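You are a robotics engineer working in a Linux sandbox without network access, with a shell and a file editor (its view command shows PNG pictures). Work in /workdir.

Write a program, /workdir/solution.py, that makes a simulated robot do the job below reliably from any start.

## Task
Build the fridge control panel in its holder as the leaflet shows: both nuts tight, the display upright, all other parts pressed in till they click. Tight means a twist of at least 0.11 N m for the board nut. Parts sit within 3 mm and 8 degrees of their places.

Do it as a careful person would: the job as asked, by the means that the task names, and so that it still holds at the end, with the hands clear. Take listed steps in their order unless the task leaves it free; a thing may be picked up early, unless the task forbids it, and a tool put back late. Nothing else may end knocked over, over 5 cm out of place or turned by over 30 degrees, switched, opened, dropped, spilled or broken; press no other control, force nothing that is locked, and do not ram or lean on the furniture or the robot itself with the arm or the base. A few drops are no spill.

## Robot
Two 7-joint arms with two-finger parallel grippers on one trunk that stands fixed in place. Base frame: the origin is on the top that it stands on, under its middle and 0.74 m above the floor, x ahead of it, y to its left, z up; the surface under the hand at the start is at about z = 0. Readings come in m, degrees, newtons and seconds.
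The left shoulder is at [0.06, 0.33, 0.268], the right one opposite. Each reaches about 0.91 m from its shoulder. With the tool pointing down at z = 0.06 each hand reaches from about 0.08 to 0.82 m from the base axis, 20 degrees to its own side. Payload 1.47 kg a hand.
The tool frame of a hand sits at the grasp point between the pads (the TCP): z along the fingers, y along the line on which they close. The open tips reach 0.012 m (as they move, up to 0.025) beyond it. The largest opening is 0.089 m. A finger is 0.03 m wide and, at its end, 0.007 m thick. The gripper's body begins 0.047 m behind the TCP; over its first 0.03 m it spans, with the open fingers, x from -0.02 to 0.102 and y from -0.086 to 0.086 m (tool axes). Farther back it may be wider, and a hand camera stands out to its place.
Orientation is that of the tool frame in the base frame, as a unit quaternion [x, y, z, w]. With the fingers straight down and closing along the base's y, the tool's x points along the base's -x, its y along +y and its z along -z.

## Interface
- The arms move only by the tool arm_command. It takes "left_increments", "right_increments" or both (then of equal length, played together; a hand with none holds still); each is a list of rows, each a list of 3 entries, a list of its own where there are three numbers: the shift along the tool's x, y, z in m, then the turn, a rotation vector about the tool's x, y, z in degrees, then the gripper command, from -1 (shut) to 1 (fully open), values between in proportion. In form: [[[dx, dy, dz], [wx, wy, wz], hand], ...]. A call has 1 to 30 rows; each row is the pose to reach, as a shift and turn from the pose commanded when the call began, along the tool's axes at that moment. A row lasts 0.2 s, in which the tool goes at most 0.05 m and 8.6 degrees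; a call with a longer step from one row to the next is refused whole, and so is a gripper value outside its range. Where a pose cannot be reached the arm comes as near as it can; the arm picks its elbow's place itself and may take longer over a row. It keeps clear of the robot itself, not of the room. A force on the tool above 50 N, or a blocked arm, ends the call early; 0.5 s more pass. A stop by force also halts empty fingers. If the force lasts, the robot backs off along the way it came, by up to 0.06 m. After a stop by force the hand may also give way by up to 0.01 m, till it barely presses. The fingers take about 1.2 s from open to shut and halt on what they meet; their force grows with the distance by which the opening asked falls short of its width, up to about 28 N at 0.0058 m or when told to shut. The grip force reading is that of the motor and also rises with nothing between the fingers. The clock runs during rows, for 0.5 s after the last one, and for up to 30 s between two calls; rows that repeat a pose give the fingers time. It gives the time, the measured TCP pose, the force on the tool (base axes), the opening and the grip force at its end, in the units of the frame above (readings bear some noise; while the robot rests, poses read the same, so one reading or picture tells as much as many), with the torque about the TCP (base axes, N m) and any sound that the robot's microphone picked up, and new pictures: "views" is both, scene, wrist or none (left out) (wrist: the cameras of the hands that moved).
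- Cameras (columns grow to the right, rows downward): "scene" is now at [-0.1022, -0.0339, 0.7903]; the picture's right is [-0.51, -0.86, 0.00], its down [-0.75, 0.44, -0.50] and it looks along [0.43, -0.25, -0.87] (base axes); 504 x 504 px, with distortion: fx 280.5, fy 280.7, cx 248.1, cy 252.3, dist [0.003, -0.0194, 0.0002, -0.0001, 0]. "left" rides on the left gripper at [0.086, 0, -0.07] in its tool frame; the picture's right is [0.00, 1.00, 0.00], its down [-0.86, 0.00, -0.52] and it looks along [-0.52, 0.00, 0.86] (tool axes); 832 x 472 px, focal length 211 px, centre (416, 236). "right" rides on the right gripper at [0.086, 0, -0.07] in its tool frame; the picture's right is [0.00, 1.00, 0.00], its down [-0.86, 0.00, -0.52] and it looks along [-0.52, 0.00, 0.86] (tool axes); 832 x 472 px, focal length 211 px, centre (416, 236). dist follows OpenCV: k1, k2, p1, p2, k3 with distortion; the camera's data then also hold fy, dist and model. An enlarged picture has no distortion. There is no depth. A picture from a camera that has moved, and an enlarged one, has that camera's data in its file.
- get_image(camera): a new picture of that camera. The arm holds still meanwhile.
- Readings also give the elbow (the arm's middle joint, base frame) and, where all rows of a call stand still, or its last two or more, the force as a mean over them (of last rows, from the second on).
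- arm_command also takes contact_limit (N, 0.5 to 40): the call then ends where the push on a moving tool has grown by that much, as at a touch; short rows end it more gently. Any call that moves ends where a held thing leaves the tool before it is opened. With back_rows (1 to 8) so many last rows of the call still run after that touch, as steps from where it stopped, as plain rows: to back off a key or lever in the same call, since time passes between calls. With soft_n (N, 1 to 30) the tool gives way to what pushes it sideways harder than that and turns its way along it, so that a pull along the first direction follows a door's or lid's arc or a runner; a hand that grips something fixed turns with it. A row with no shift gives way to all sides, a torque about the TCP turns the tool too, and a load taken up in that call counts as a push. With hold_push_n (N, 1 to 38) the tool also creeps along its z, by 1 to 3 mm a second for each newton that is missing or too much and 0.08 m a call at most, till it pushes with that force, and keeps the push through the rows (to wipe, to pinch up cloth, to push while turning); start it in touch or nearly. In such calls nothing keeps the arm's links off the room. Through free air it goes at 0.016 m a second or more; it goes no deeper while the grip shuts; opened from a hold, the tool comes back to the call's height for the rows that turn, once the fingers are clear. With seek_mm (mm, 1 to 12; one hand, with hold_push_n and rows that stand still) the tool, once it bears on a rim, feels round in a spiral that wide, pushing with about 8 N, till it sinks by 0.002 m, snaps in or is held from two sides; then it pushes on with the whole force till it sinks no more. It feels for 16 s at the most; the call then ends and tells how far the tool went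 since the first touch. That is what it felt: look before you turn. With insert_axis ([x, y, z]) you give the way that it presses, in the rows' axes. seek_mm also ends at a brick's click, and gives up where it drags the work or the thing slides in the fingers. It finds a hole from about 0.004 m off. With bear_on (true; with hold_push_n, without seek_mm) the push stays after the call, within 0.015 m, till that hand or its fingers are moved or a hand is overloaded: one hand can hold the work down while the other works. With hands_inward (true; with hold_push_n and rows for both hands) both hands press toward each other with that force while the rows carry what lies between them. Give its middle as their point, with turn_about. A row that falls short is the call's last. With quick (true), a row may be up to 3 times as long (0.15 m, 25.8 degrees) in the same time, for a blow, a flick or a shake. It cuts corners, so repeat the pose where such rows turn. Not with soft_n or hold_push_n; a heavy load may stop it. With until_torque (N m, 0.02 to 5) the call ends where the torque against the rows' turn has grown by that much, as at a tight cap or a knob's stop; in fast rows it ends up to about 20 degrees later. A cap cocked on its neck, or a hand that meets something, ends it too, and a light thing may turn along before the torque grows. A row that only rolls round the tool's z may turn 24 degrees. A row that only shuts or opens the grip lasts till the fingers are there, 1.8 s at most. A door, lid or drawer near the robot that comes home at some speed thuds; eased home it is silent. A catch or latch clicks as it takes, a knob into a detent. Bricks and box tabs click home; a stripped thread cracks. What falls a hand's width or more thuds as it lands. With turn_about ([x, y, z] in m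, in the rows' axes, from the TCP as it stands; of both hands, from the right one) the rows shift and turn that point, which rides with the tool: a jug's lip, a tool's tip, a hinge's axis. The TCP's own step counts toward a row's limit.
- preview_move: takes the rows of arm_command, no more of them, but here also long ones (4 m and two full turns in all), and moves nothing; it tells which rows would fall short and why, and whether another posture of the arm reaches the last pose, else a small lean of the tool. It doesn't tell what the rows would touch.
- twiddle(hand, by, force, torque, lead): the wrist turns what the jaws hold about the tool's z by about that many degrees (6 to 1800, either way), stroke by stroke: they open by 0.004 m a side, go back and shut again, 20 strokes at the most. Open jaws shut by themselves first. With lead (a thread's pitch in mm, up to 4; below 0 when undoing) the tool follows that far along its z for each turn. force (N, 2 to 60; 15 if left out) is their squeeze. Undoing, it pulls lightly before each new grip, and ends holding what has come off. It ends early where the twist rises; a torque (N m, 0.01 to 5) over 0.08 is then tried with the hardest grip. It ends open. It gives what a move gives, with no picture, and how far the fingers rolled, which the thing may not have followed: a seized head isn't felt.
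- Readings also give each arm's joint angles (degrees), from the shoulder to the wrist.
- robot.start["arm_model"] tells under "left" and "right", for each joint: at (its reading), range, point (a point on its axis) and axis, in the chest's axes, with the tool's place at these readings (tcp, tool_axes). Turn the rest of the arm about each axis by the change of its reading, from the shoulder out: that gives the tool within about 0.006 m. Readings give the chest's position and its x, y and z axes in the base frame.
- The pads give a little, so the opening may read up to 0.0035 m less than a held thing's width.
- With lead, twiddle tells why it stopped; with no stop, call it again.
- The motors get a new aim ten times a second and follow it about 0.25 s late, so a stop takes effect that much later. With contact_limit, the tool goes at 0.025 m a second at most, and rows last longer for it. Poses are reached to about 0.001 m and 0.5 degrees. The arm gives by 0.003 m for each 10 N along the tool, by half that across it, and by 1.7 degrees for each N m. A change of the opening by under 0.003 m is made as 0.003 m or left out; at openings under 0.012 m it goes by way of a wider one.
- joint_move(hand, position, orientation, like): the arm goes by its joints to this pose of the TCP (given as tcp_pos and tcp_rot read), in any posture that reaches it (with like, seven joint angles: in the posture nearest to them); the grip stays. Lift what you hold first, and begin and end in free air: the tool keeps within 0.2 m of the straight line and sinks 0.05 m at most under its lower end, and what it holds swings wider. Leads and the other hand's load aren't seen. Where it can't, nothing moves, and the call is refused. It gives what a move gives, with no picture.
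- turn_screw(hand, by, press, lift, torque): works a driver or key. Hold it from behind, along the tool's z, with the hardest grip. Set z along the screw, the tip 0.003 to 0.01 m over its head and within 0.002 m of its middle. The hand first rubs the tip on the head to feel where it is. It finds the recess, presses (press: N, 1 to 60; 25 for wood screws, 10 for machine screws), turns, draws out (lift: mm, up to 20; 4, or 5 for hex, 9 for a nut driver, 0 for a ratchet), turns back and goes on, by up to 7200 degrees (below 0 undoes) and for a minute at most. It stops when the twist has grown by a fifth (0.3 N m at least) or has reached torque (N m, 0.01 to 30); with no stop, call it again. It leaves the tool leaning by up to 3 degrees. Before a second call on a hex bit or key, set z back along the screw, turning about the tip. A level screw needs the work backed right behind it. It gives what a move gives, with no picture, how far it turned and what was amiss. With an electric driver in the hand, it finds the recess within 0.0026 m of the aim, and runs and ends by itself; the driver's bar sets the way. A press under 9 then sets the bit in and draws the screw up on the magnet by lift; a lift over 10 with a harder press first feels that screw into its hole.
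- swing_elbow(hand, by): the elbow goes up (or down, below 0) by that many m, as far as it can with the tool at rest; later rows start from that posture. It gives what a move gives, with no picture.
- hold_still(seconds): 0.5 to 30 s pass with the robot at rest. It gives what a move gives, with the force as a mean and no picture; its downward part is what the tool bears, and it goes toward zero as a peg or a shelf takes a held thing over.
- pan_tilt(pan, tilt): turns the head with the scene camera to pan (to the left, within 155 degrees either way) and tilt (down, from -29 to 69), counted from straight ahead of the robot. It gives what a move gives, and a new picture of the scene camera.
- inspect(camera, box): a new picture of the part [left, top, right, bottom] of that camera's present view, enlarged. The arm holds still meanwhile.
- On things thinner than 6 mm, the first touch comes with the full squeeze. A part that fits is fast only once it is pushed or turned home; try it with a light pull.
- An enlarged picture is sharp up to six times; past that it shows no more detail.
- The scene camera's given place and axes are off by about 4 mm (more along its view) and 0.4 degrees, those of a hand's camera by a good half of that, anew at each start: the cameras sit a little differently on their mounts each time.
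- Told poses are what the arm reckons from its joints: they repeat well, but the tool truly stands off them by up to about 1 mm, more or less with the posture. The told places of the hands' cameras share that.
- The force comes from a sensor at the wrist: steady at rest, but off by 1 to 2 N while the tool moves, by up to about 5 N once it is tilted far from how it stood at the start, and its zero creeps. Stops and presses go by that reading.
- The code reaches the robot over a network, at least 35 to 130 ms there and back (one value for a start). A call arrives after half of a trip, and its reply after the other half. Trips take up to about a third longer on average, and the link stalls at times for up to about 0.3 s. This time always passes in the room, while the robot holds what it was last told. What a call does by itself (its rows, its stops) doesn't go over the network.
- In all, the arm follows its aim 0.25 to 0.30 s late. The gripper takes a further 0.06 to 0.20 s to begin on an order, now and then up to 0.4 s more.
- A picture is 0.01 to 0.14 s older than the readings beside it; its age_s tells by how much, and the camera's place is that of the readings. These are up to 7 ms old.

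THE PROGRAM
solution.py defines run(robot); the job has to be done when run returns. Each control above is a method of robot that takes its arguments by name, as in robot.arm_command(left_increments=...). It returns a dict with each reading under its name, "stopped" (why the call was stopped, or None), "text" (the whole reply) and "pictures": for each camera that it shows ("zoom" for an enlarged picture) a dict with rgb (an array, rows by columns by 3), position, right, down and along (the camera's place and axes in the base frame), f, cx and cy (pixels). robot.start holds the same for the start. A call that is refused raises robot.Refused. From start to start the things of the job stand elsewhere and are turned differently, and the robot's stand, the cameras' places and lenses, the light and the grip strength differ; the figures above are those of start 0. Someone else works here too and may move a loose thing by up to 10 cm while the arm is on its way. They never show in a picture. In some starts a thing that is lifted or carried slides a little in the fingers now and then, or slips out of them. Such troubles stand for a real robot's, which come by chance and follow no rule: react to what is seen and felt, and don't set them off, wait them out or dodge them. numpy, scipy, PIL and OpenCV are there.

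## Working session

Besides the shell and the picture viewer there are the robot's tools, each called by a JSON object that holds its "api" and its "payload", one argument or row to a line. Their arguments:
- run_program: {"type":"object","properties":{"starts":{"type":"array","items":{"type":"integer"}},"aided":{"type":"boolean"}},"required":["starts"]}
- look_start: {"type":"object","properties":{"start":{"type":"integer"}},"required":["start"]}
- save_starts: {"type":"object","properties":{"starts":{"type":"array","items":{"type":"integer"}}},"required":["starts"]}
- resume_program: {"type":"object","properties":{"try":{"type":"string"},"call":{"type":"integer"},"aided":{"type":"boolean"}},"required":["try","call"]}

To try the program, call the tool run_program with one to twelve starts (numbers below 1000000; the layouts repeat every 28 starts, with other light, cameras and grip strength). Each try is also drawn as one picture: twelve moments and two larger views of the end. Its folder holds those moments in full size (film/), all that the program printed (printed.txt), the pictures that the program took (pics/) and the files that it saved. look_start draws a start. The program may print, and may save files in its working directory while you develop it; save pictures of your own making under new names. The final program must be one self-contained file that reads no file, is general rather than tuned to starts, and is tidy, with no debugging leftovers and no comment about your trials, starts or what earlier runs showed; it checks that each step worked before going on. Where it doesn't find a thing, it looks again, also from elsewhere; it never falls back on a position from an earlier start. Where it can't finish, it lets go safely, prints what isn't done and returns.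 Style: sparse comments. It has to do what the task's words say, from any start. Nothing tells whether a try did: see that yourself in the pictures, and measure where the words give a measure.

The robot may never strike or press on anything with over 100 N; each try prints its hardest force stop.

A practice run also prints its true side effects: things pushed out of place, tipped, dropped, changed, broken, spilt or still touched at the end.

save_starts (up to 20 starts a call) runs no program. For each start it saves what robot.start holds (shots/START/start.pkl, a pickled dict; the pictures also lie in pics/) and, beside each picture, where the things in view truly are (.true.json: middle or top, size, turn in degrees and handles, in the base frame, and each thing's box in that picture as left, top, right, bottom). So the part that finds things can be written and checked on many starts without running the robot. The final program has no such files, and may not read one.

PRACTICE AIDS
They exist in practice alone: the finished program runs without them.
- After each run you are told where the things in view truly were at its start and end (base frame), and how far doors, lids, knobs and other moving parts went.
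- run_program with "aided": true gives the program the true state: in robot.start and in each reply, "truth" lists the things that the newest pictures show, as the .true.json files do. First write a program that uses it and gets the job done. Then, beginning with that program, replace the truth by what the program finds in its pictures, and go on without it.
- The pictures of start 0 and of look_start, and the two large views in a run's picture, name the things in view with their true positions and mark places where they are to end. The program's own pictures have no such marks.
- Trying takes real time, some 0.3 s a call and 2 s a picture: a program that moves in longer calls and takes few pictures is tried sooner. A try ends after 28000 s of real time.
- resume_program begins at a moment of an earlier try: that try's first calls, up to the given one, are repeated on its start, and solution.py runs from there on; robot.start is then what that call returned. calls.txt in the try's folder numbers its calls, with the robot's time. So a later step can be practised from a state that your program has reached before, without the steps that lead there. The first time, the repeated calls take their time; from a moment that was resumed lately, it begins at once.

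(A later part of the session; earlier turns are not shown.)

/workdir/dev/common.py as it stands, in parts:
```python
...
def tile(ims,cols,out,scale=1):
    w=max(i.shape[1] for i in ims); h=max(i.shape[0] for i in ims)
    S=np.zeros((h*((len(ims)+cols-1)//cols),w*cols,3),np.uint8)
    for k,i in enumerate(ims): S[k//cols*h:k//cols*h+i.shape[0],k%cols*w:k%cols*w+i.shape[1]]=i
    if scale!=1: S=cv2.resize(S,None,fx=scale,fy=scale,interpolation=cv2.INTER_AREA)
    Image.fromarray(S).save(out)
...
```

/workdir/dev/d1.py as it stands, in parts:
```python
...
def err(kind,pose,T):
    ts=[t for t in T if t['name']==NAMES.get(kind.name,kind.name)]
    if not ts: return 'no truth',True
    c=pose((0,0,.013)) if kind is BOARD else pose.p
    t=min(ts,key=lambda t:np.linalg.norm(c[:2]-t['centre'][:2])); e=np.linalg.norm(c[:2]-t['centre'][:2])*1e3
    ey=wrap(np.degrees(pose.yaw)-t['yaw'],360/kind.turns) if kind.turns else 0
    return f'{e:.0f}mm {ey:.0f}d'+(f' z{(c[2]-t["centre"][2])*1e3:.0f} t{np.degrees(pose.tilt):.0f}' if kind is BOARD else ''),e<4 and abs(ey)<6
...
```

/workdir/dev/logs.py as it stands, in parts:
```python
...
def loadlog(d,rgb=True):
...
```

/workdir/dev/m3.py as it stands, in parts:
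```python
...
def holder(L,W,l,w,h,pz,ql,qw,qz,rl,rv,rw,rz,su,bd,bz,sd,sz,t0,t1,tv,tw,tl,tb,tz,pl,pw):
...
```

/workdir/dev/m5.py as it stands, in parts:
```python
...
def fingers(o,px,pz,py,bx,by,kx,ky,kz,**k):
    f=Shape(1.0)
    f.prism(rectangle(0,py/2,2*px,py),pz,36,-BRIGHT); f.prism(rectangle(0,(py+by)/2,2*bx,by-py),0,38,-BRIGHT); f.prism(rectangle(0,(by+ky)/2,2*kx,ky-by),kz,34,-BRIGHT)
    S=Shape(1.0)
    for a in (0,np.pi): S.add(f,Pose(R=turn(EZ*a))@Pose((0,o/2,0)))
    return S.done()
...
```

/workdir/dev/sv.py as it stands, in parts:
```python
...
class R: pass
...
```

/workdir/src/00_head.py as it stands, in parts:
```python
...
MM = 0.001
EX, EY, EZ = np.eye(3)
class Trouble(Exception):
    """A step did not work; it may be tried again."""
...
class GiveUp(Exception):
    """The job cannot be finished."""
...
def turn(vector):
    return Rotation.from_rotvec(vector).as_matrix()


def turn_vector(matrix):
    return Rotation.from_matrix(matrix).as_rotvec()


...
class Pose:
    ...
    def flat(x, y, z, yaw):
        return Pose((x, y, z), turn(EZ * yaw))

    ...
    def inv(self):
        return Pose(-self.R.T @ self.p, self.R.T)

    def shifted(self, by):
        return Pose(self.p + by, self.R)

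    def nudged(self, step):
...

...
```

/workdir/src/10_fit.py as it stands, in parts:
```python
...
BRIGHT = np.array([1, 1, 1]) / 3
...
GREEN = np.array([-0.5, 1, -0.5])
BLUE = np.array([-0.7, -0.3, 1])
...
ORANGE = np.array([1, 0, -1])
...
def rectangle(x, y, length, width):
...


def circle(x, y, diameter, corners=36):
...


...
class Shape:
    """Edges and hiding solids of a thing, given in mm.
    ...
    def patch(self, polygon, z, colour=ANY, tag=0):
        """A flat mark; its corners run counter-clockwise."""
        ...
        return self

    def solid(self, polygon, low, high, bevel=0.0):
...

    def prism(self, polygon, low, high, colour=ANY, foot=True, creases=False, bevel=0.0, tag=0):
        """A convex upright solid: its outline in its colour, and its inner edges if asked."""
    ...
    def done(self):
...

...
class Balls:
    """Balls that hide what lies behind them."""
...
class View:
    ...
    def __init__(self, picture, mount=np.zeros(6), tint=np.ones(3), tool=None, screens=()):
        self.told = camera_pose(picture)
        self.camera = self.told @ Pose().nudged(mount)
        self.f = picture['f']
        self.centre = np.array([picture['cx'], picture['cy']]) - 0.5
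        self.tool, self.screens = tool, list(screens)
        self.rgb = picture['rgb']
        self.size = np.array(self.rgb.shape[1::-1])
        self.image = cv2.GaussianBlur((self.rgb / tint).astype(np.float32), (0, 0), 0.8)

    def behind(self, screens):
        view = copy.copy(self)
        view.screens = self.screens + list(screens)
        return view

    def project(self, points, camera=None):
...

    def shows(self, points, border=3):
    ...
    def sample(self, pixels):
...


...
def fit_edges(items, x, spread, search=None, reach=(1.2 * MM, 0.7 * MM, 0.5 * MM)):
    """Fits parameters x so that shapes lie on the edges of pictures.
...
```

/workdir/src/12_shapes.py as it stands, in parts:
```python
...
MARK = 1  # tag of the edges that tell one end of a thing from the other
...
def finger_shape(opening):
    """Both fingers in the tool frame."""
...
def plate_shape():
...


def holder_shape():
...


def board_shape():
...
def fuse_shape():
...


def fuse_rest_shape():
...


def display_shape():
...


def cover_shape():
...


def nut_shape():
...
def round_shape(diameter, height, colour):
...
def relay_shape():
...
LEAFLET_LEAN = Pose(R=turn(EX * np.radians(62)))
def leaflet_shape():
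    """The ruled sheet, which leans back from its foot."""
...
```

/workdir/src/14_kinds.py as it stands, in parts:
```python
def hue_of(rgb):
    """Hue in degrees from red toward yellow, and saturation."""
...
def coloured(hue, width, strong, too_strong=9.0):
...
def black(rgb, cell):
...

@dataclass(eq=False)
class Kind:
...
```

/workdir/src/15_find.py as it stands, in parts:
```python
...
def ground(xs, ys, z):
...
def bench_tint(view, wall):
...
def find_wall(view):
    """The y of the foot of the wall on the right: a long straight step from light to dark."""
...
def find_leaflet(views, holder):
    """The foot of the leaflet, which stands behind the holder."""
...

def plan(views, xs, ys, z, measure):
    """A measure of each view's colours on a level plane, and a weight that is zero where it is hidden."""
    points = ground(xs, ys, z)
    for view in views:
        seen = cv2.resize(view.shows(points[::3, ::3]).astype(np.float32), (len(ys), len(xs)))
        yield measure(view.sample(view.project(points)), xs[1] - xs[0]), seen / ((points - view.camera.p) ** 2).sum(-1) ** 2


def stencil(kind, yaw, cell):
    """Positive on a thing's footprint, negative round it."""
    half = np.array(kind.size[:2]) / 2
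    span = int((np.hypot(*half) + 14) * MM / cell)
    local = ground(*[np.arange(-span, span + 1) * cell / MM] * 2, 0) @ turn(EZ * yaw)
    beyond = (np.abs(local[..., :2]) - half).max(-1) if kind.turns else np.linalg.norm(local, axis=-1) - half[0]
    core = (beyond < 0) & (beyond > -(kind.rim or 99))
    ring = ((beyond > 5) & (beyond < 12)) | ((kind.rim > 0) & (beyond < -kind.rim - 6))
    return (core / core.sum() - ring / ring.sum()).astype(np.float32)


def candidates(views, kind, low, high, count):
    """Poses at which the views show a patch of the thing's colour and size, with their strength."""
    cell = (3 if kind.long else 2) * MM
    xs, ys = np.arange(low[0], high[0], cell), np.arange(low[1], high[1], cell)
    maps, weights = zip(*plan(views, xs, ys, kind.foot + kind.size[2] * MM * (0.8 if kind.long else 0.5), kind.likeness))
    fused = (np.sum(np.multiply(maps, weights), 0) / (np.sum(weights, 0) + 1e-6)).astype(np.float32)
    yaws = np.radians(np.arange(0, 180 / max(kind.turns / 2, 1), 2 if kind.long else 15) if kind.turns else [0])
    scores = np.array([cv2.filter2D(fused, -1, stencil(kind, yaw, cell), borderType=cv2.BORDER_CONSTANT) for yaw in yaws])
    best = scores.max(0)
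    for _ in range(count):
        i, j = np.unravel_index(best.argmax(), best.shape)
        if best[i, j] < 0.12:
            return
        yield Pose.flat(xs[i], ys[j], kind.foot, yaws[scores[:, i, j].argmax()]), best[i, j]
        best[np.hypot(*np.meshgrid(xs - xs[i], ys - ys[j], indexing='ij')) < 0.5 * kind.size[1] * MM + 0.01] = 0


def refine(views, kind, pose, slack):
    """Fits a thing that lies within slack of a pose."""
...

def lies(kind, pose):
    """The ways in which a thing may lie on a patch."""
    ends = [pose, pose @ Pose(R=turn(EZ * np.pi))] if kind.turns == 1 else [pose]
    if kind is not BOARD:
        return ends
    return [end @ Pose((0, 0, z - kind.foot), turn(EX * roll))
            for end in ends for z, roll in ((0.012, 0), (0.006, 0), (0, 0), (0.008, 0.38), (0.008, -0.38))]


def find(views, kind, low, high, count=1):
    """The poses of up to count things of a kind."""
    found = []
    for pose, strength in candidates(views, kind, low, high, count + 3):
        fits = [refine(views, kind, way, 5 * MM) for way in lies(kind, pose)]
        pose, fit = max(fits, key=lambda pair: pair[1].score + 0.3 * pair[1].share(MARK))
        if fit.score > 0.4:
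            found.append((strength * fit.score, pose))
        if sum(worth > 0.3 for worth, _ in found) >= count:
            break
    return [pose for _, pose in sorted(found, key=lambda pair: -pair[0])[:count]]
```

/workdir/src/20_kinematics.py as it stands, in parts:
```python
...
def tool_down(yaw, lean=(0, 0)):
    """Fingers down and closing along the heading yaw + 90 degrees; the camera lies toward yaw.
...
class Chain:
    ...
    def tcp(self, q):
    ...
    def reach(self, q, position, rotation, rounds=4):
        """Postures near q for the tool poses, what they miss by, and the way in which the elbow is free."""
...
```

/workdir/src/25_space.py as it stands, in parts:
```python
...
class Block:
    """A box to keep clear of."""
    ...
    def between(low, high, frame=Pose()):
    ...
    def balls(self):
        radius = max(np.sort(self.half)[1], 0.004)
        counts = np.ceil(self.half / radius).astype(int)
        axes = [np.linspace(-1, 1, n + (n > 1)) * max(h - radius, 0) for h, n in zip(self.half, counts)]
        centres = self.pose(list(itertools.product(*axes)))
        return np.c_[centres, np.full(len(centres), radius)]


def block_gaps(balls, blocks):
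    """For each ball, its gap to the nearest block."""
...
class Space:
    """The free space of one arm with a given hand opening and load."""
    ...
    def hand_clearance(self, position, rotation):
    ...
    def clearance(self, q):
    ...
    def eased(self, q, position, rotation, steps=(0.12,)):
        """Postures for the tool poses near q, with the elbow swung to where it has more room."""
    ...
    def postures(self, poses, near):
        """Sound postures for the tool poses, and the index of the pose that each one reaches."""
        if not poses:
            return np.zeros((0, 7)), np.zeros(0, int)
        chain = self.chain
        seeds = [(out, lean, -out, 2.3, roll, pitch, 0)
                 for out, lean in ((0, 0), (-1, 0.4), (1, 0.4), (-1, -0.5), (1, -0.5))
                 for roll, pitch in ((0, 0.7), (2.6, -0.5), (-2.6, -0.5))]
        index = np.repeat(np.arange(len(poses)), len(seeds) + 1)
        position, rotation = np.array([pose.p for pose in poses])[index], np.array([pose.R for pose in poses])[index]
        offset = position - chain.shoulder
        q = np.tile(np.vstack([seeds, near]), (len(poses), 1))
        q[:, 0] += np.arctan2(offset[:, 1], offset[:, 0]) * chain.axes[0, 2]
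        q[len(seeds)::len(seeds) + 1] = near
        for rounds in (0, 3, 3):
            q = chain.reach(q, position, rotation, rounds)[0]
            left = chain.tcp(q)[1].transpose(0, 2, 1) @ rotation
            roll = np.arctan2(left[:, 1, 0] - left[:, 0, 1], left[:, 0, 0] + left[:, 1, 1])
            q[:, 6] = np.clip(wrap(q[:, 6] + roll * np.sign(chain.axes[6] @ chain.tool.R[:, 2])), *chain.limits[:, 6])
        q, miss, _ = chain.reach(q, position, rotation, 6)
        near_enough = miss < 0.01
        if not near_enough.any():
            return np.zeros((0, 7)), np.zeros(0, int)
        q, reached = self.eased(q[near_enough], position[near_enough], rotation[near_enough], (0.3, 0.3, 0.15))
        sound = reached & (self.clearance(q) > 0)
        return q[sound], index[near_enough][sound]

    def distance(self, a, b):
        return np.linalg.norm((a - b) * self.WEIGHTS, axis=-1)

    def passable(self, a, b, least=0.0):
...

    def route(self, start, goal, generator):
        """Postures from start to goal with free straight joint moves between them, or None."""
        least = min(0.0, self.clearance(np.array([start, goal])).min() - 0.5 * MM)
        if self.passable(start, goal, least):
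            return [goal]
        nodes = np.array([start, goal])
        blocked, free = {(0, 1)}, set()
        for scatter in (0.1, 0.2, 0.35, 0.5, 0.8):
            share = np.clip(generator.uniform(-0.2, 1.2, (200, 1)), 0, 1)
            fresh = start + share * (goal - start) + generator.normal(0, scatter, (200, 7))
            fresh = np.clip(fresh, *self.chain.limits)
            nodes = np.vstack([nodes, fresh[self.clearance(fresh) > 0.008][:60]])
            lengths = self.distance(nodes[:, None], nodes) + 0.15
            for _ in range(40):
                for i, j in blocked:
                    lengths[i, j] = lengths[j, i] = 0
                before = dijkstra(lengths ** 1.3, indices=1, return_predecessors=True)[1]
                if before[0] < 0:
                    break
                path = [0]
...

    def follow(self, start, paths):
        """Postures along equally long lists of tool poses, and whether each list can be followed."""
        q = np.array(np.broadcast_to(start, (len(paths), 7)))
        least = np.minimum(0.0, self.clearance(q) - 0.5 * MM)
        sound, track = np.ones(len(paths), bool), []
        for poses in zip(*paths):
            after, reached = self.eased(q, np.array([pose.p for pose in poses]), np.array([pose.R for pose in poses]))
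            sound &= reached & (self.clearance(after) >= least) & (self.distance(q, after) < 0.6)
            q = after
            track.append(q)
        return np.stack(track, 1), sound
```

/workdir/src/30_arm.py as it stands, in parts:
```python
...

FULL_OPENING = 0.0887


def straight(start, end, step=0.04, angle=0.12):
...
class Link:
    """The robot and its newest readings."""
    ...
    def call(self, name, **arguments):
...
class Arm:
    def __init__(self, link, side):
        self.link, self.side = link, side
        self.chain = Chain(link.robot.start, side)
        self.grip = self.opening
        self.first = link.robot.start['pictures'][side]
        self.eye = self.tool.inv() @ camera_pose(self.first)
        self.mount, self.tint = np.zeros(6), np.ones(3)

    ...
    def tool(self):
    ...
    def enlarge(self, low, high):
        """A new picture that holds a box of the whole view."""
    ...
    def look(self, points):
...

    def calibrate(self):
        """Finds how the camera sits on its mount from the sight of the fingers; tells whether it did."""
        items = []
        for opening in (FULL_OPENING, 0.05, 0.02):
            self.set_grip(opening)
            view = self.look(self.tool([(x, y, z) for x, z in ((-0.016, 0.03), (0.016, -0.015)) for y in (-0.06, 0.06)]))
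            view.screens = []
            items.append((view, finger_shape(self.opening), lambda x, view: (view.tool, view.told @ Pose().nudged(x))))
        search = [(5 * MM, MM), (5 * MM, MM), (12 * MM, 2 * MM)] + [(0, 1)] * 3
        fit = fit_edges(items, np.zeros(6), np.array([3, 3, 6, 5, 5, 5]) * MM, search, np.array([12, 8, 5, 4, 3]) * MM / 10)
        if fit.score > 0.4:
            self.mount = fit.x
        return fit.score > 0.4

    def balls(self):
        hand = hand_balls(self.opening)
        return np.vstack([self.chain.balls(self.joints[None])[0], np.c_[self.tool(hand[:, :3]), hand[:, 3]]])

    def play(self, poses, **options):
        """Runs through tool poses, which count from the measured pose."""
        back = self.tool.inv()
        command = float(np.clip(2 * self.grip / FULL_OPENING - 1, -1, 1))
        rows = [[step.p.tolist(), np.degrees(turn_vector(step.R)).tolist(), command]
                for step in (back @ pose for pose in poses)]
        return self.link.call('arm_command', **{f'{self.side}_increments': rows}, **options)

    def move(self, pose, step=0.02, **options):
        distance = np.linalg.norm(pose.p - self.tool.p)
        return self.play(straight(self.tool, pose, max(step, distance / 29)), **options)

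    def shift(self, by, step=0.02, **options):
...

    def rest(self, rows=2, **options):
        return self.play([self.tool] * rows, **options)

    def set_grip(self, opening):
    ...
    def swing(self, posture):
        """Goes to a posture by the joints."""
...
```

View /tmp/s.png

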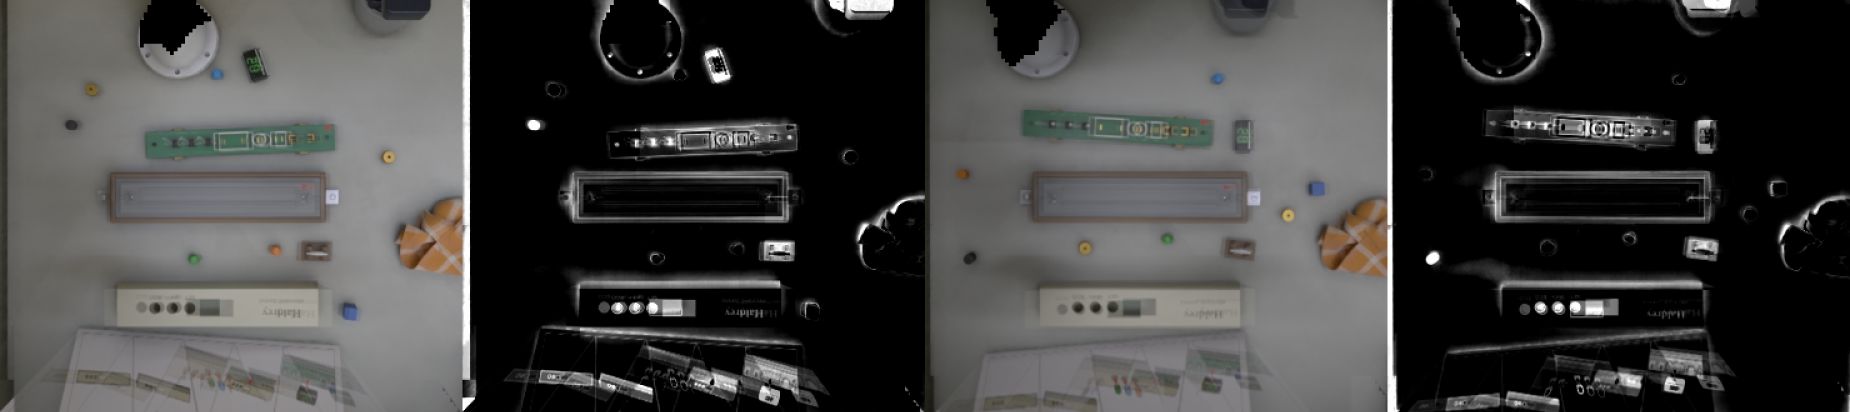

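```bash
cd /workdir && python - <<'E'
p='src/14_kinds.py'; s=open(p).read()
a=s.index('@dataclass(eq=False)')
s=s[:a]+'''def digits(rgb, cell):
    dark = black(rgb, cell)
    return np.minimum(dark + 2 * cv2.blur(dark, (9, 9)) * coloured(140, 30, 0.08)(rgb, cell), 1)


def white(rgb, _cell):
    light = rgb.mean(2) + 5
    around = cv2.morphologyEx(light, cv2.MORPH_OPEN, np.ones((7, 7)))
    return np.clip(np.log(light / around) / 0.3, 0, 1) * np.clip(2 - hue_of(rgb)[1] / 0.04, 0, 1)


@dataclass(eq=False)
class Kind:
    """A sort of thing; all lengths are in mm.

    turns: in how many ways it looks the same, 0 if round. rim: the wall of a hollow thing.
    grip: the width between the pads, their place along it, and the height of their tips.
    """
    name: str
    shape: Shape
    size: tuple
    likeness: object
    turns: int = 0
    grip: tuple = None
    rim: float = 0.0
    foot: float = 0.0
    posts: tuple = ()

    @property
    def long(self):
        return self.size[0] > 100

    @property
    def height(self):
        return self.size[2] * MM

    @property
    def width(self):
        return self.grip[0] * MM

    def corners(self, more=0.0):
        length, width = np.array(self.size[:2]) * MM / 2 + more
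        return np.array(list(itertools.product((-length, length), (-width, width), (0, self.height))))

    def screen(self, more):
        return Shape().solid(rectangle(0, 0, self.size[0] + 2 * more, self.size[1] + 2 * more), 0, self.size[2])


HOLDER = Kind('holder', holder_shape(), (342, 78, 20), coloured(50, 20, 0.07, 0.2), 1, rim=8,
              posts=((0, 310, 47, 26), (-138, 6, 6, 39), (138, 6, 6, 39)))
BOARD = Kind('board', board_shape(), (300, 42, 2), coloured(177, 22, 0.1), 1, (30.1, 4, 3), foot=12,
             posts=((78, 64, 12, 26), (-98, 41, 14, 14), (-18, 114, 30, 7)))
COVER = Kind('cover', cover_shape(), (320, 56, 34), cream, 1, (56, 0, 21))
FUSE_REST = Kind('fuse rest', fuse_rest_shape(), (50, 30, 14), coloured(50, 20, 0.07, 0.18), 2)
FUSE = Kind('fuse', fuse_shape(), (32, 6.2, 6), white, 2, (6.2, 0, -0.5))
DISPLAY = Kind('display', display_shape(), (48, 24, 18), digits, 1, (24, 0, 8))
RELAY = Kind('relay', relay_shape(), (20, 20, 18), coloured(-104, 9, 0.2), 4, (20, 0, 8))
BUZZER = Kind('buzzer', round_shape(16, 17, -BRIGHT), (16, 16, 17), black, 0, (16, 0, 8))
NUT = Kind('nut', nut_shape(), (20, 20, 11), coloured(71, 9, 0.2), 0, (20, 0, 3))
CAPS = [Kind(f'{name} cap', round_shape(15, 16, colour), (15, 15, 16), likeness, 0, (15, 0, 8.5))
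        for name, colour, likeness in (('orange', ORANGE, coloured(52, 11, 0.25)), ('blue', BLUE, coloured(-117, 9, 0.2)),
                                       ('green', GREEN, coloured(150, 18, 0.16)))]
PLATE, LEAFLET = plate_shape(), leaflet_shape()
STUD = Shape(1.0).prism(circle(0, 0, 5.1, 24), 0, 10.3, -GREEN, foot=False, bevel=0.2).done()
HALF_TURN = Pose(R=turn(EZ * np.pi))
'''
open(p,'w').write(s)
p='src/15_find.py'; s=open(p).read()
s=s.replace("kind.foot + kind.size[2] * MM * (0.8 if kind.long else 0.5)","kind.foot * MM + kind.height * (0.8 if kind.long else 0.5)")
s=s.replace("Pose.flat(xs[i], ys[j], kind.foot, yaws","Pose.flat(xs[i], ys[j], 0, yaws")
s=s.replace("< 0.5 * kind.size[1] * MM + 0.01] = 0","< 0.3 * sum(kind.size[:2]) * MM + 0.008] = 0")
a=s.index('def lies(')
s=s[:a]+'''def lies(kind, pose):
    """The ways in which a thing may lie on a patch."""
    ways = [pose @ Pose(R=turn(EZ * yaw)) for yaw in {1: (0, np.pi), 4: (0, 0.4, 0.8, 1.2)}.get(kind.turns, [0])]
    if kind is not BOARD:
        return ways
    return [way @ Pose((0, 0, z), turn(EX * roll))
            for way in ways for z, roll in ((0.012, 0), (0.006, 0), (0, 0), (0.008, 0.38), (0.008, -0.38))]


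def best_fit(views, kind, poses, slack):
    return max((refine(views, kind, pose, slack) for pose in poses), key=lambda pair: pair[1].score + 0.3 * pair[1].share(MARK))


def find(views, kind, low, high):
    """The pose of the best match for a kind of thing, and how good it is."""
    found, worth = None, 0.0
    for pose, strength in candidates(views, kind, low, high, 5):
        if strength * 0.9 > worth:
            pose, fit = best_fit(views, kind, lies(kind, pose), 5 * MM)
            if fit.score > 0.4 and strength * fit.score > worth:
                found, worth = pose, strength * fit.score
    return found, worth


class Clutter:
    """How far each spot of the bench is from anything that does not look like bare bench."""
    CELL = 3 * MM

    def __init__(self, views, low, high):
        def odd(rgb, _cell):
            light = np.log(rgb.mean(2) + 10)
            return np.clip(np.maximum(hue_of(rgb)[1] / 0.04, np.abs(light - cv2.blur(light, (7, 7))) / 0.07) - 1, 0, 1)

        self.low = np.array(low)
        share = plan(views, np.arange(low[0], high[0], self.CELL), np.arange(low[1], high[1], self.CELL), 0.004, odd)
        taken = cv2.morphologyEx((share > 0.45).astype(np.uint8), cv2.MORPH_OPEN, np.ones((2, 2)))
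        self.gaps = cv2.distanceTransform(1 - taken, cv2.DIST_L2, 5) * self.CELL

    def gap(self, points):
        cells = np.clip(np.rint((points[..., :2] - self.low) / self.CELL).astype(int), 0, np.subtract(self.gaps.shape, 1))
        return self.gaps[cells[..., 0], cells[..., 1]]
'''
a=s.index('def plan('); b=s.index('def stencil')
s=s[:a]+'''def plan(views, xs, ys, z, measure):
    """A measure of the colours on a level plane, as a mean over the views that see each spot."""
    points = ground(xs, ys, z)
    total, weights = np.zeros((2, len(xs), len(ys)), np.float32)
    for view in views:
        weight = cv2.resize(view.shows(points[::3, ::3]).astype(np.float32), (len(ys), len(xs)))
        weight /= ((points - view.camera.p) ** 2).sum(-1) ** 2
        total += weight * measure(view.sample(view.project(points)), xs[1] - xs[0])
        weights += weight
    return total / (weights + 1e-6)


'''+s[b:]
a=s.index('    maps, weights = zip'); b=s.index('    yaws = np.radians')
s=s[:a]+"    fused = plan(views, xs, ys, kind.foot * MM + kind.height * (0.8 if kind.long else 0.5), kind.likeness)\n"+s[b:]
open(p,'w').write(s)

p='src/25_space.py'; s=open(p).read()
s=s.replace("radius = max(np.sort(self.half)[1], 0.004)","radius = np.clip(self.half.min(), 0.007, 0.012)")
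s=s.replace('''        if not poses:
            return np.zeros((0, 7)), np.zeros(0, int)
        chain = self.chain
''','''        chain, none = self.chain, (np.zeros((0, 7)), np.zeros(0, int))
        position, rotation = np.array([pose.p for pose in poses]), np.array([pose.R for pose in poses])
        index = np.flatnonzero(self.hand_clearance(position, rotation) > 0) if poses else []
        if not len(index):
            return none
''').replace('''        index = np.repeat(np.arange(len(poses)), len(seeds) + 1)
        position, rotation = np.array([pose.p for pose in poses])[index], np.array([pose.R for pose in poses])[index]
        offset = position - chain.shoulder
        q = np.tile(np.vstack([seeds, near]), (len(poses), 1))
''','''        q, index = np.tile(np.vstack([seeds, near]), (len(index), 1)), np.repeat(index, len(seeds) + 1)
        position, rotation = position[index], rotation[index]
        offset = position - chain.shoulder
''').replace('''            return np.zeros((0, 7)), np.zeros(0, int)
        q, reached''','''            return none
        q, reached''')
a=s.index('    def follow(')
s=s[:a].rstrip()+'\n'
s=s.replace('''    def distance(self, a, b):''','''    def approaches(self, poses, height, near):
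        """Postures from which the hand can sink by height onto tool poses, their strain, and the poses' indices."""
        q, index = self.postures(poses, near)
        if not len(q):
            return q, np.zeros(0), index
        strain, sound = self.strain(q), np.ones(len(q), bool)
        position, rotation = self.chain.tcp(q)
        for share in (1 / 3, 2 / 3, 1):
            q, miss, _ = self.chain.reach(q, position + EZ * height * share, rotation)
            sound &= (miss < 0.3 * MM) & (self.clearance(q) > 0)
        return q[sound], np.maximum(strain, self.strain(q))[sound], index[sound]

    def distance(self, a, b):''')
s=s.replace('''        nodes = np.array([start, goal])
        blocked''','''        nodes = np.vstack([start, goal, self.waypoints(start, goal)])
        blocked''').replace("for scatter in (0.1, 0.2, 0.35, 0.5, 0.8):","for scatter in (0, 0.1, 0.2, 0.35, 0.5, 0.8):")
s=s.replace("fresh[self.clearance(fresh) > 0.008][:60]])","fresh[self.clearance(fresh) > 0.008][:60 if scatter else 0]])")
s=s.replace('''    def route(self''','''    def waypoints(self, start, goal):
        """Postures with the hand on and above the straight line between two postures."""
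        share, rise = (v.reshape(-1, 1) for v in np.meshgrid(np.linspace(0, 1, 5), (0, 0.02, 0.06, 0.14)))
        ends = self.chain.tcp(np.array([start, goal]))[0]
        q = start + share * (goal - start)
        q, reached = self.eased(q, ends[0] + share * (ends[1] - ends[0]) + rise * EZ, self.chain.tcp(q)[1], (0.2, 0.1))
        return q[reached & (self.clearance(q) > 0)]

    def route(self''')
open(p,'w').write(s)

p='src/30_arm.py'; s=open(p).read()
a=s.index('    def calibrate(self)'); b=s.index('    def balls(self)')
s=s[:a]+'''    def calibrate(self):
        """Finds how the camera sits on its mount from the sight of the fingers; tells whether it did."""
        self.fingers = []
        for opening in (0.02, 0.05, FULL_OPENING):
            self.set_grip(opening)
            view = self.look(self.tool([(x, y, z) for x, z in ((-0.016, 0.03), (0.016, -0.015)) for y in (-0.06, 0.06)]))
            view.screens = []
            self.fingers.append((view, finger_shape(self.opening), lambda x, view: (view.tool, view.mounted(x))))
        search = [(5 * MM, MM), (5 * MM, MM), (12 * MM, 2 * MM)] + [(0, 1)] * 3
        fit = fit_edges(self.fingers, np.zeros(6), MOUNT_SPREAD, search, np.array([1.2, 0.8, 0.5, 0.4, 0.3]) * MM)
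        if fit.score > 0.4:
            self.mount = fit.x
        return fit.score > 0.4

    def recalibrate(self, views, shape, pose):
        """Improves the mount with views of a thing that stands level on the bench."""
        def place(x, view):
            return pose.nudged(np.r_[x[6:8], 0, 0, 0, x[8]]), view.mounted(x)

        fit = fit_edges(self.fingers + [(view, shape, place) for view in views], np.r_[self.mount, 0, 0, 0],
                        np.r_[MOUNT_SPREAD, 0.005, 0.005, 0.02], reach=np.array([2, 1.5, 1, 0.7, 0.5, 0.4]) * MM)
        self.mount = fit.x[:6]
        for view in views:
            view.camera = view.mounted(self.mount)

'''+s[b:]
s=s.replace("self.mount, self.tint = np.zeros(6), np.ones(3)","self.mount, self.tint, self.fingers = np.zeros(6), np.ones(3), []")
s=s.replace("FULL_OPENING = 0.0887\n","FULL_OPENING = 0.0887\nMOUNT_SPREAD = np.array([3, 3, 6, 5, 5, 5]) * MM\n")
a=s.index('    def play(self'); b=s.index('    def move(self')
s=s[:a]+'''    def command(self, rows, **options):
        """rows: a shift, a turn in degrees and an opening, in the tool's axes."""
        rows = [[np.array(shift, float).tolist(), np.array(degrees, float).tolist(),
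                 float(np.clip(2 * opening / FULL_OPENING - 1, -1, 1))] for shift, degrees, opening in rows]
        return self.link.call('arm_command', **{f'{self.side}_increments': rows}, **options)

    def play(self, poses, **options):
        """Runs through tool poses, which count from the measured pose."""
        steps = [self.tool.inv() @ pose for pose in poses]
        return self.command([(step.p, np.degrees(turn_vector(step.R)), self.grip) for step in steps], **options)

'''+s[b:]
s=s.replace('''    def rest(self''','''    def sink(self, depth, step=0.002, limit=4):
        """Goes down by depth or till it touches; returns how far it stopped short."""
        goal = self.tool.p[2] - depth
        self.shift(-EZ * depth, step, contact_limit=limit)
        return self.tool.p[2] - goal

    def rest(self''')
open(p,'w').write(s)
p='src/10_fit.py'; s=open(p).read()
s=s.replace("self.camera = self.told @ Pose().nudged(mount)\n","self.camera = self.mounted(mount)\n").replace('''    def behind(self''','''    def mounted(self, mount):
        return self.told @ Pose().nudged(mount[:6])

    def behind(self''')
open(p,'w').write(s)
E
cat > src/35_pilot.py <<'E'


@dataclass(eq=False)
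class Thing:
    """pose is None while its place is not known; fitted tells that it is part of the panel."""
    kind: Kind
    pose: Pose = None
    fitted: bool = False

    def blocks(self, pose=None):
        posts = [(0, *self.kind.size), *self.kind.posts]
        return [Block((pose or self.pose) @ Pose((x * MM, 0, size[2] * MM / 2)), np.array(size) * MM / 2) for x, *size in posts]


class Pilot:
    """Moves the arms clear of the room, the things on the bench and each other."""

    def __init__(self, robot):
        self.link = Link(robot)
        self.left, self.right = Arm(self.link, 'left'), Arm(self.link, 'right')
        self.random = np.random.default_rng(1)
        self.room, self.things = [], []

    def known(self, skip=()):
        return [thing for thing in self.things if thing.pose and thing not in skip]

    def other(self, arm):
        return self.left if arm is self.right else self.right

    def space(self, arm, skip=(), opening=None, load=None, air=0.0):
        blocks = [block for thing in self.known(skip) for block in thing.blocks()]
        return Space(arm.chain, self.room, blocks, self.other(arm).balls(), arm.opening if opening is None else opening, load, air)

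    def drive(self, arm, space, postures, check):
        """Goes through postures; tells whether the way stayed free."""
        for posture in postures:
            begin = arm.joints
            count = int(space.distance(begin, posture) / 0.6) + 1
            for k in range(1, count + 1):
                aim = begin + (posture - begin) * k / count
                if not space.passable(arm.joints, aim, min(0, *space.clearance(np.array([arm.joints, aim]))) - 3 * MM):
                    return False
                arm.swing(aim)
                check()
        return True

    def travel(self, arm, space, goals, check=lambda: None):
        """Goes to the first of the postures to which there is a way; returns its index."""
        tried = []
        for index, goal in enumerate(goals):
            if len(tried) < 5 and all(space.distance(goal, before) > 0.3 for before in tried):
                tried.append(goal)
                for _ in range(3):
                    route = space.route(arm.joints, goal, self.random)
                    if route is None:
                        break
                    try:
                        if self.drive(arm, space, route, check):
                            return index
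                    except Refusal:
                        break
        raise Trouble(f'there is no free way for the {arm.side} arm')

    def go(self, arm, poses):
        """Takes the empty hand to one of the tool poses."""
        space = self.space(arm, air=0.008)
        postures = space.postures(poses, arm.joints)[0]
        if not len(postures):
            raise Trouble(f'a place is out of reach of the {arm.side} arm')
        self.travel(arm, space, postures[np.argsort(space.strain(postures) + 0.5 * space.distance(postures, arm.joints))])
E
cat > src/40_bench.py <<'E'


# ---------------------------------------------------------------- getting to know the bench

POLE = Block.between((-0.15, -0.04, 0), (0.01, 0.04, 0.9))
LOOKOUTS = [  # x, distance from the wall, z, heading, lean
    (0.28, 0.2, 0.28, 180, 0.35), (0.28, 0.5, 0.28, 180, 0.35), (0.41, 0.5, 0.28, 180, 0), (0.41, 0.2, 0.28, 180, 0),
    (0.42, 0.3, 0.22, 90, 0), (0.42, 0.42, 0.22, -90, 0), (0.27, 0.55, 0.22, 90, 0), (0.27, 0.2, 0.22, 0, 0),
    (0.27, 0.4, 0.22, -90, 0)]
FUSE_IN_REST = Pose((0, 0, 11.8 * MM))


class Bench(Pilot):
    """What stands where."""

    def __init__(self, robot):
        super().__init__(robot)
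        self.holder, self.board, self.cover, self.fuse_rest, self.fuse, self.display, self.relay, self.buzzer = self.things = [
            Thing(kind) for kind in (HOLDER, BOARD, COVER, FUSE_REST, FUSE, DISPLAY, RELAY, BUZZER)]
        self.nuts, self.caps = [Thing(NUT), Thing(NUT)], [Thing(kind) for kind in CAPS]
        self.things[-1:-1] = self.nuts + self.caps
        self.holder.fitted = True
        self.wall = self.leaflet = self.clutter = None
        self.active = self.left

    @property
    def area(self):
        return (0.03, self.wall + 0.005), (0.64, self.wall + 0.75)

    def furnish(self):
        """Sets the room's blocks; what has not been seen yet counts as taken."""
        self.room = [Block.between((-1, -2, -1), (2, 2, 0)), Block.between((-2, -3, -1), (2, self.wall, 2)), POLE]
        if self.leaflet is None:
            self.room += [Block.between((0.56, -2, 0), (2, 2, 2)), Block.between((0.13, -2, 0), (2, 2, 0.16))]
            return
        beyond = self.area[1][1]
        self.room += [Block.between((-0.215, 0, -0.06), (0.215, 0.31, 0.002), self.leaflet @ LEAFLET_LEAN),
                      Block.between((self.leaflet.p[0] + 0.15, -2, 0), (2, 2, 2)),
                      Block.between((0.15, beyond + 0.02, 0), (2, 2, 0.16)),
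                      Block.between((self.leaflet.p[0] - 0.02, beyond - 0.02, 0), (2, 2, 0.3))]

    def prepare(self):
        self.wall = find_wall(self.right.view(self.right.first))
        if self.wall is None:
            self.wall = find_wall(self.right.enlarge((0, 0), (500, 280)))
        if self.wall is None:
            raise GiveUp('the edge of the bench is not in sight')
        self.furnish()
        for arm in (self.left, self.right):
            arm.tint = bench_tint(arm.view(arm.first), self.wall)
            if not arm.calibrate():
                self.go(arm, [Pose(arm.tool.p + (0, 0.03, 0.02), tool_down(np.pi, (0.4, 0)))])
                if not arm.calibrate():
                    raise GiveUp(f'the {arm.side} camera does not show its fingers')
        self.use(self.right)
        self.survey()

    def park(self, arm):
        ys = (0.33,) if arm is self.left else (self.wall + 0.13, self.wall + 0.18)
        self.go(arm, [Pose((x, y, 0.42), tool_down(np.pi)) for x in (0.33, 0.42) for y in ys])

    def use(self, arm):
        if arm is not self.active:
            self.park(self.active)
            self.active = arm

    def lookouts(self, near=None):
        """Pictures of the bench from above, those from near a point first."""
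        self.use(self.right)
        self.right.set_grip(FULL_OPENING)
        poses = [Pose((x, self.wall + y, z), tool_down(np.radians(heading), (lean, 0))) for x, y, z, heading, lean in LOOKOUTS]
        if near is not None:
            poses[:4] = sorted(poses[:4], key=lambda pose: np.linalg.norm(pose.p[:2] - near[:2]))
        for pose in poses:
            try:
                self.go(self.right, [pose, pose.shifted((0.03, 0, 0.03))])
            except Trouble:
                continue
            yield self.right.enlarge((156, 0), (676, 295)).behind([(Balls(np.vstack([POLE.balls(0.04), self.left.balls()])), Pose())])

    def screened(self, views, skip=()):
        """The views without the leaflet and the things that are known."""
        screens = [(thing.kind.screen(4), thing.pose) for thing in self.known(skip)]
        if self.leaflet:
            screens.append((Shape().solid(rectangle(0, 150, 430, 300), 0, 300), self.leaflet))
        return [view.behind(screens) for view in views]

    def detect(self, views, thing, least):
        if thing is self.fuse and self.fuse_rest.pose:
            pose, fit = refine(views, FUSE, self.fuse_rest.pose @ FUSE_IN_REST, 2.5 * MM)
            worth = fit.score * (fit.score > 0.4)
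            if worth:
                thing.pose = pose
                return
        pose, worth = find(self.screened(views), thing.kind, *self.area)
        if worth > least:
            thing.pose = pose

    def survey(self):
        views = []
        for view in self.lookouts():
            views.append(view)
            if len(views) < 4:
                continue
            if not self.holder.pose:
                self.detect(views, self.holder, 0.25)
                if not self.holder.pose:
                    continue
                self.right.recalibrate(views, HOLDER.shape, self.holder.pose)
                self.holder.pose = refine(views, HOLDER, self.holder.pose, 2 * MM)[0]
            self.leaflet = self.leaflet or find_leaflet(views[2:], self.holder.pose)
            for thing in self.things:
                if not thing.pose:
                    self.detect(views, thing, 0.2 if thing.kind.long else 0.28)
            if self.leaflet and all(thing.pose for thing in self.things):
                break
        if not self.leaflet:
            raise GiveUp('the holder or the leaflet is not in sight')
        self.clutter = Clutter(self.screened(views), *self.area)
        self.furnish()

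    def search(self, thing, near=None):
        """Looks for a thing that is not where it was."""
        wanted = [self.fuse_rest, thing] if thing is self.fuse else [thing]
        for each in wanted:
            each.pose = None
        views = []
        for view in self.lookouts(near):
            views.append(view)
            for each in wanted:
                if not each.pose:
                    self.detect(views, each, 0.4 if len(views) < 4 else 0.2)
            if thing.pose:
                return
        raise GiveUp(f'the {thing.kind.name} is nowhere to be seen')

    def close_view(self, arm, points, skip):
        """A picture of points, without what other things hide."""
        near = [thing for thing in self.known(skip) if thing.kind.long or np.linalg.norm(thing.pose.p - points[0]) < 0.2]
        return arm.look(points).behind([(thing.kind.shape, thing.pose) for thing in near])

    def free_spots(self, thing, count):
        """Bare places of the bench near a thing, where the right hand works with ease."""
        low, high = self.area
        spots = ground(np.arange(0.12, 0.48, 0.01), np.arange(low[1] + 0.07, high[1] - 0.05, 0.01), 0).reshape(-1, 3)
        blocks = self.room[1:] + [block for other in self.known([thing]) for block in other.blocks()]
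        gaps = np.minimum(self.clutter.gap(spots), block_gaps(np.c_[spots + EZ * MM, np.zeros(len(spots))], blocks))
        gaps -= thing.kind.size[0] * MM / 2
        radius = np.linalg.norm((spots - self.right.chain.shoulder)[:, :2], axis=1)
        cost = np.linalg.norm(spots - thing.pose.p, axis=1) + 8 * np.maximum(0.035 - gaps, 0) + 3 * np.maximum(0.22 - radius, 0)
        chosen = []
        for index in np.argsort(cost):
            if len(chosen) < count and gaps[index] > 0.012 and all(np.linalg.norm(spots[index] - spot) > 0.035 for spot in chosen):
                chosen.append(spots[index])
        return chosen
E
python - <<'E'
p='/workdir/src/25_space.py'; s=open(p).read()
s=s.replace('''    def balls(self):
        radius = np.clip(self.half.min(), 0.007, 0.012)
''','''    def balls(self, radius):
''')
open(p,'w').write(s)
E
cat > dev/d2.py <<'E'
from d1 import *
def bench(d):
    log=loadlog(d); r=R(); r.start=log[0][2]; B=Bench(r); a=B.right; V,T,wall,P=survey(d); B.wall=wall; a.tint=P.right.tint; a.mount=P.right.mount
    F=[]
    for n,kw,rep in log:
        B.link.readings.update(rep)
        if n=='inspect' and kw['camera']=='right' and kw['box']!=[156,0,676,295]:
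            v=a.view(rep['pictures']['zoom']); v.screens=[]; a.fingers.append((v,finger_shape(a.opening),lambda x,view:(view.tool,view.mounted(x))))
    V=[v.behind([(Balls(np.vstack([POLE.balls(0.04),B.left.balls()])),Pose())]) for v in V]
    B.lookouts=lambda near=None:iter(V); m0=a.mount.copy(); B.survey(); B.dm=(a.mount-m0)*1e3
    return B,T,V
if __name__=='__main__':
  ims=[]
  for d in sorted(glob.glob(sys.argv[1])):
    t0=time.time(); B,T,V=bench(d)
    E=[(t.kind.name,*(err(t.kind,t.pose,T) if t.pose else ('MISSING',False))) for t in B.things]
    print(d[-2:],round(time.time()-t0),B.dm.round(1),[e[:2] for e in E if not e[2]],[int(e[1].split('mm')[0]) for e in E if e[2] and 'mm' in e[1]])
    ims.append(cv2.cvtColor(np.clip(B.clutter.gaps*5000,0,255).astype(np.uint8),cv2.COLOR_GRAY2RGB))
    B.lookouts=None; B.right.fingers=[]
    pickle.dump(dict(things=[(t.kind.name,t.pose and (t.pose.p,t.pose.R)) for t in B.things],wall=B.wall,leaflet=(B.leaflet.p,B.leaflet.R),gaps=B.clutter.gaps,readings=B.link.readings|{'pictures':{}}),open(f'/tmp/b{d[-2:]}.pkl','wb'))
  tile(ims,6,'/tmp/s.png',1)
E
python dev/d2.py 'runs/018*'
```

```text
28 8 [ 0.  -0.9  0.2 -8.5 -1.  -2.8] [] [2, 2, 2, 2, 2, 2, 1, 2, 4, 2, 2, 3, 2]
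29 7 [ 0.2  0.   0.   0.2 -1.3  2. ] [] [1, 1, 0, 1, 1, 0, 1, 1, 1, 1, 1, 1, 1]
30 8 [ -0.4  -1.1   0.4 -10.9   1.7  -6.8] [('relay', '2mm 7d'), ('blue cap', '6mm 0d'), ('buzzer', '4mm 0d')] [4, 3, 3, 3, 2, 2, 3, 3, 4, 3]
31 8 [ 0.4 -0.6  0.2 -5.8 -3.1  1.5] [] [1, 1, 1, 0, 1, 2, 3, 3, 2, 1, 2, 2, 1]
32 8 [ 0.4  0.1 -0.   0.8 -2.9  2.3] [] [1, 1, 1, 1, 1, 1, 2, 2, 1, 1, 2, 1, 1]
33 8 [ 0.1 -0.5  0.1 -5.3  0.2  3.2] [('display', 'MISSING'), ('relay', '1mm 9d')] [1, 1, 1, 2, 2, 1, 2, 1, 1, 0, 1]
34 8 [ 0.2 -0.4  0.2 -4.2 -2.  -1.2] [] [1, 0, 1, 1, 1, 1, 3, 1, 0, 0, 1, 1, 1]
35 8 [ 0.2 -0.6  0.3 -5.8 -0.9  1.2] [] [1, 0, 0, 1, 1, 0, 1, 0, 1, 1, 3, 0, 1]
36 8 [-0.1 -0.5  0.2 -4.7  1.   0.1] [] [0, 0, 0, 1, 1, 0, 0, 1, 1, 1, 0, 0, 0]
37 7 [ 0.1 -0.3  0.1 -2.5 -0.6  2. ] [] [0, 0, 1, 1, 1, 1, 0, 1, 0, 0, 1, 1, 1]
38 8 [-0.2 -0.9  0.4 -8.3  1.4 -0.4] [('relay', '1mm -6d')] [2, 1, 2, 2, 3, 1, 2, 1, 3, 1, 1, 2]
39 8 [ 0.1 -0.1  0.  -0.8 -0.7  0.5] [] [1, 2, 1, 1, 1, 1, 1, 1, 1, 2, 2, 1, 1]
```

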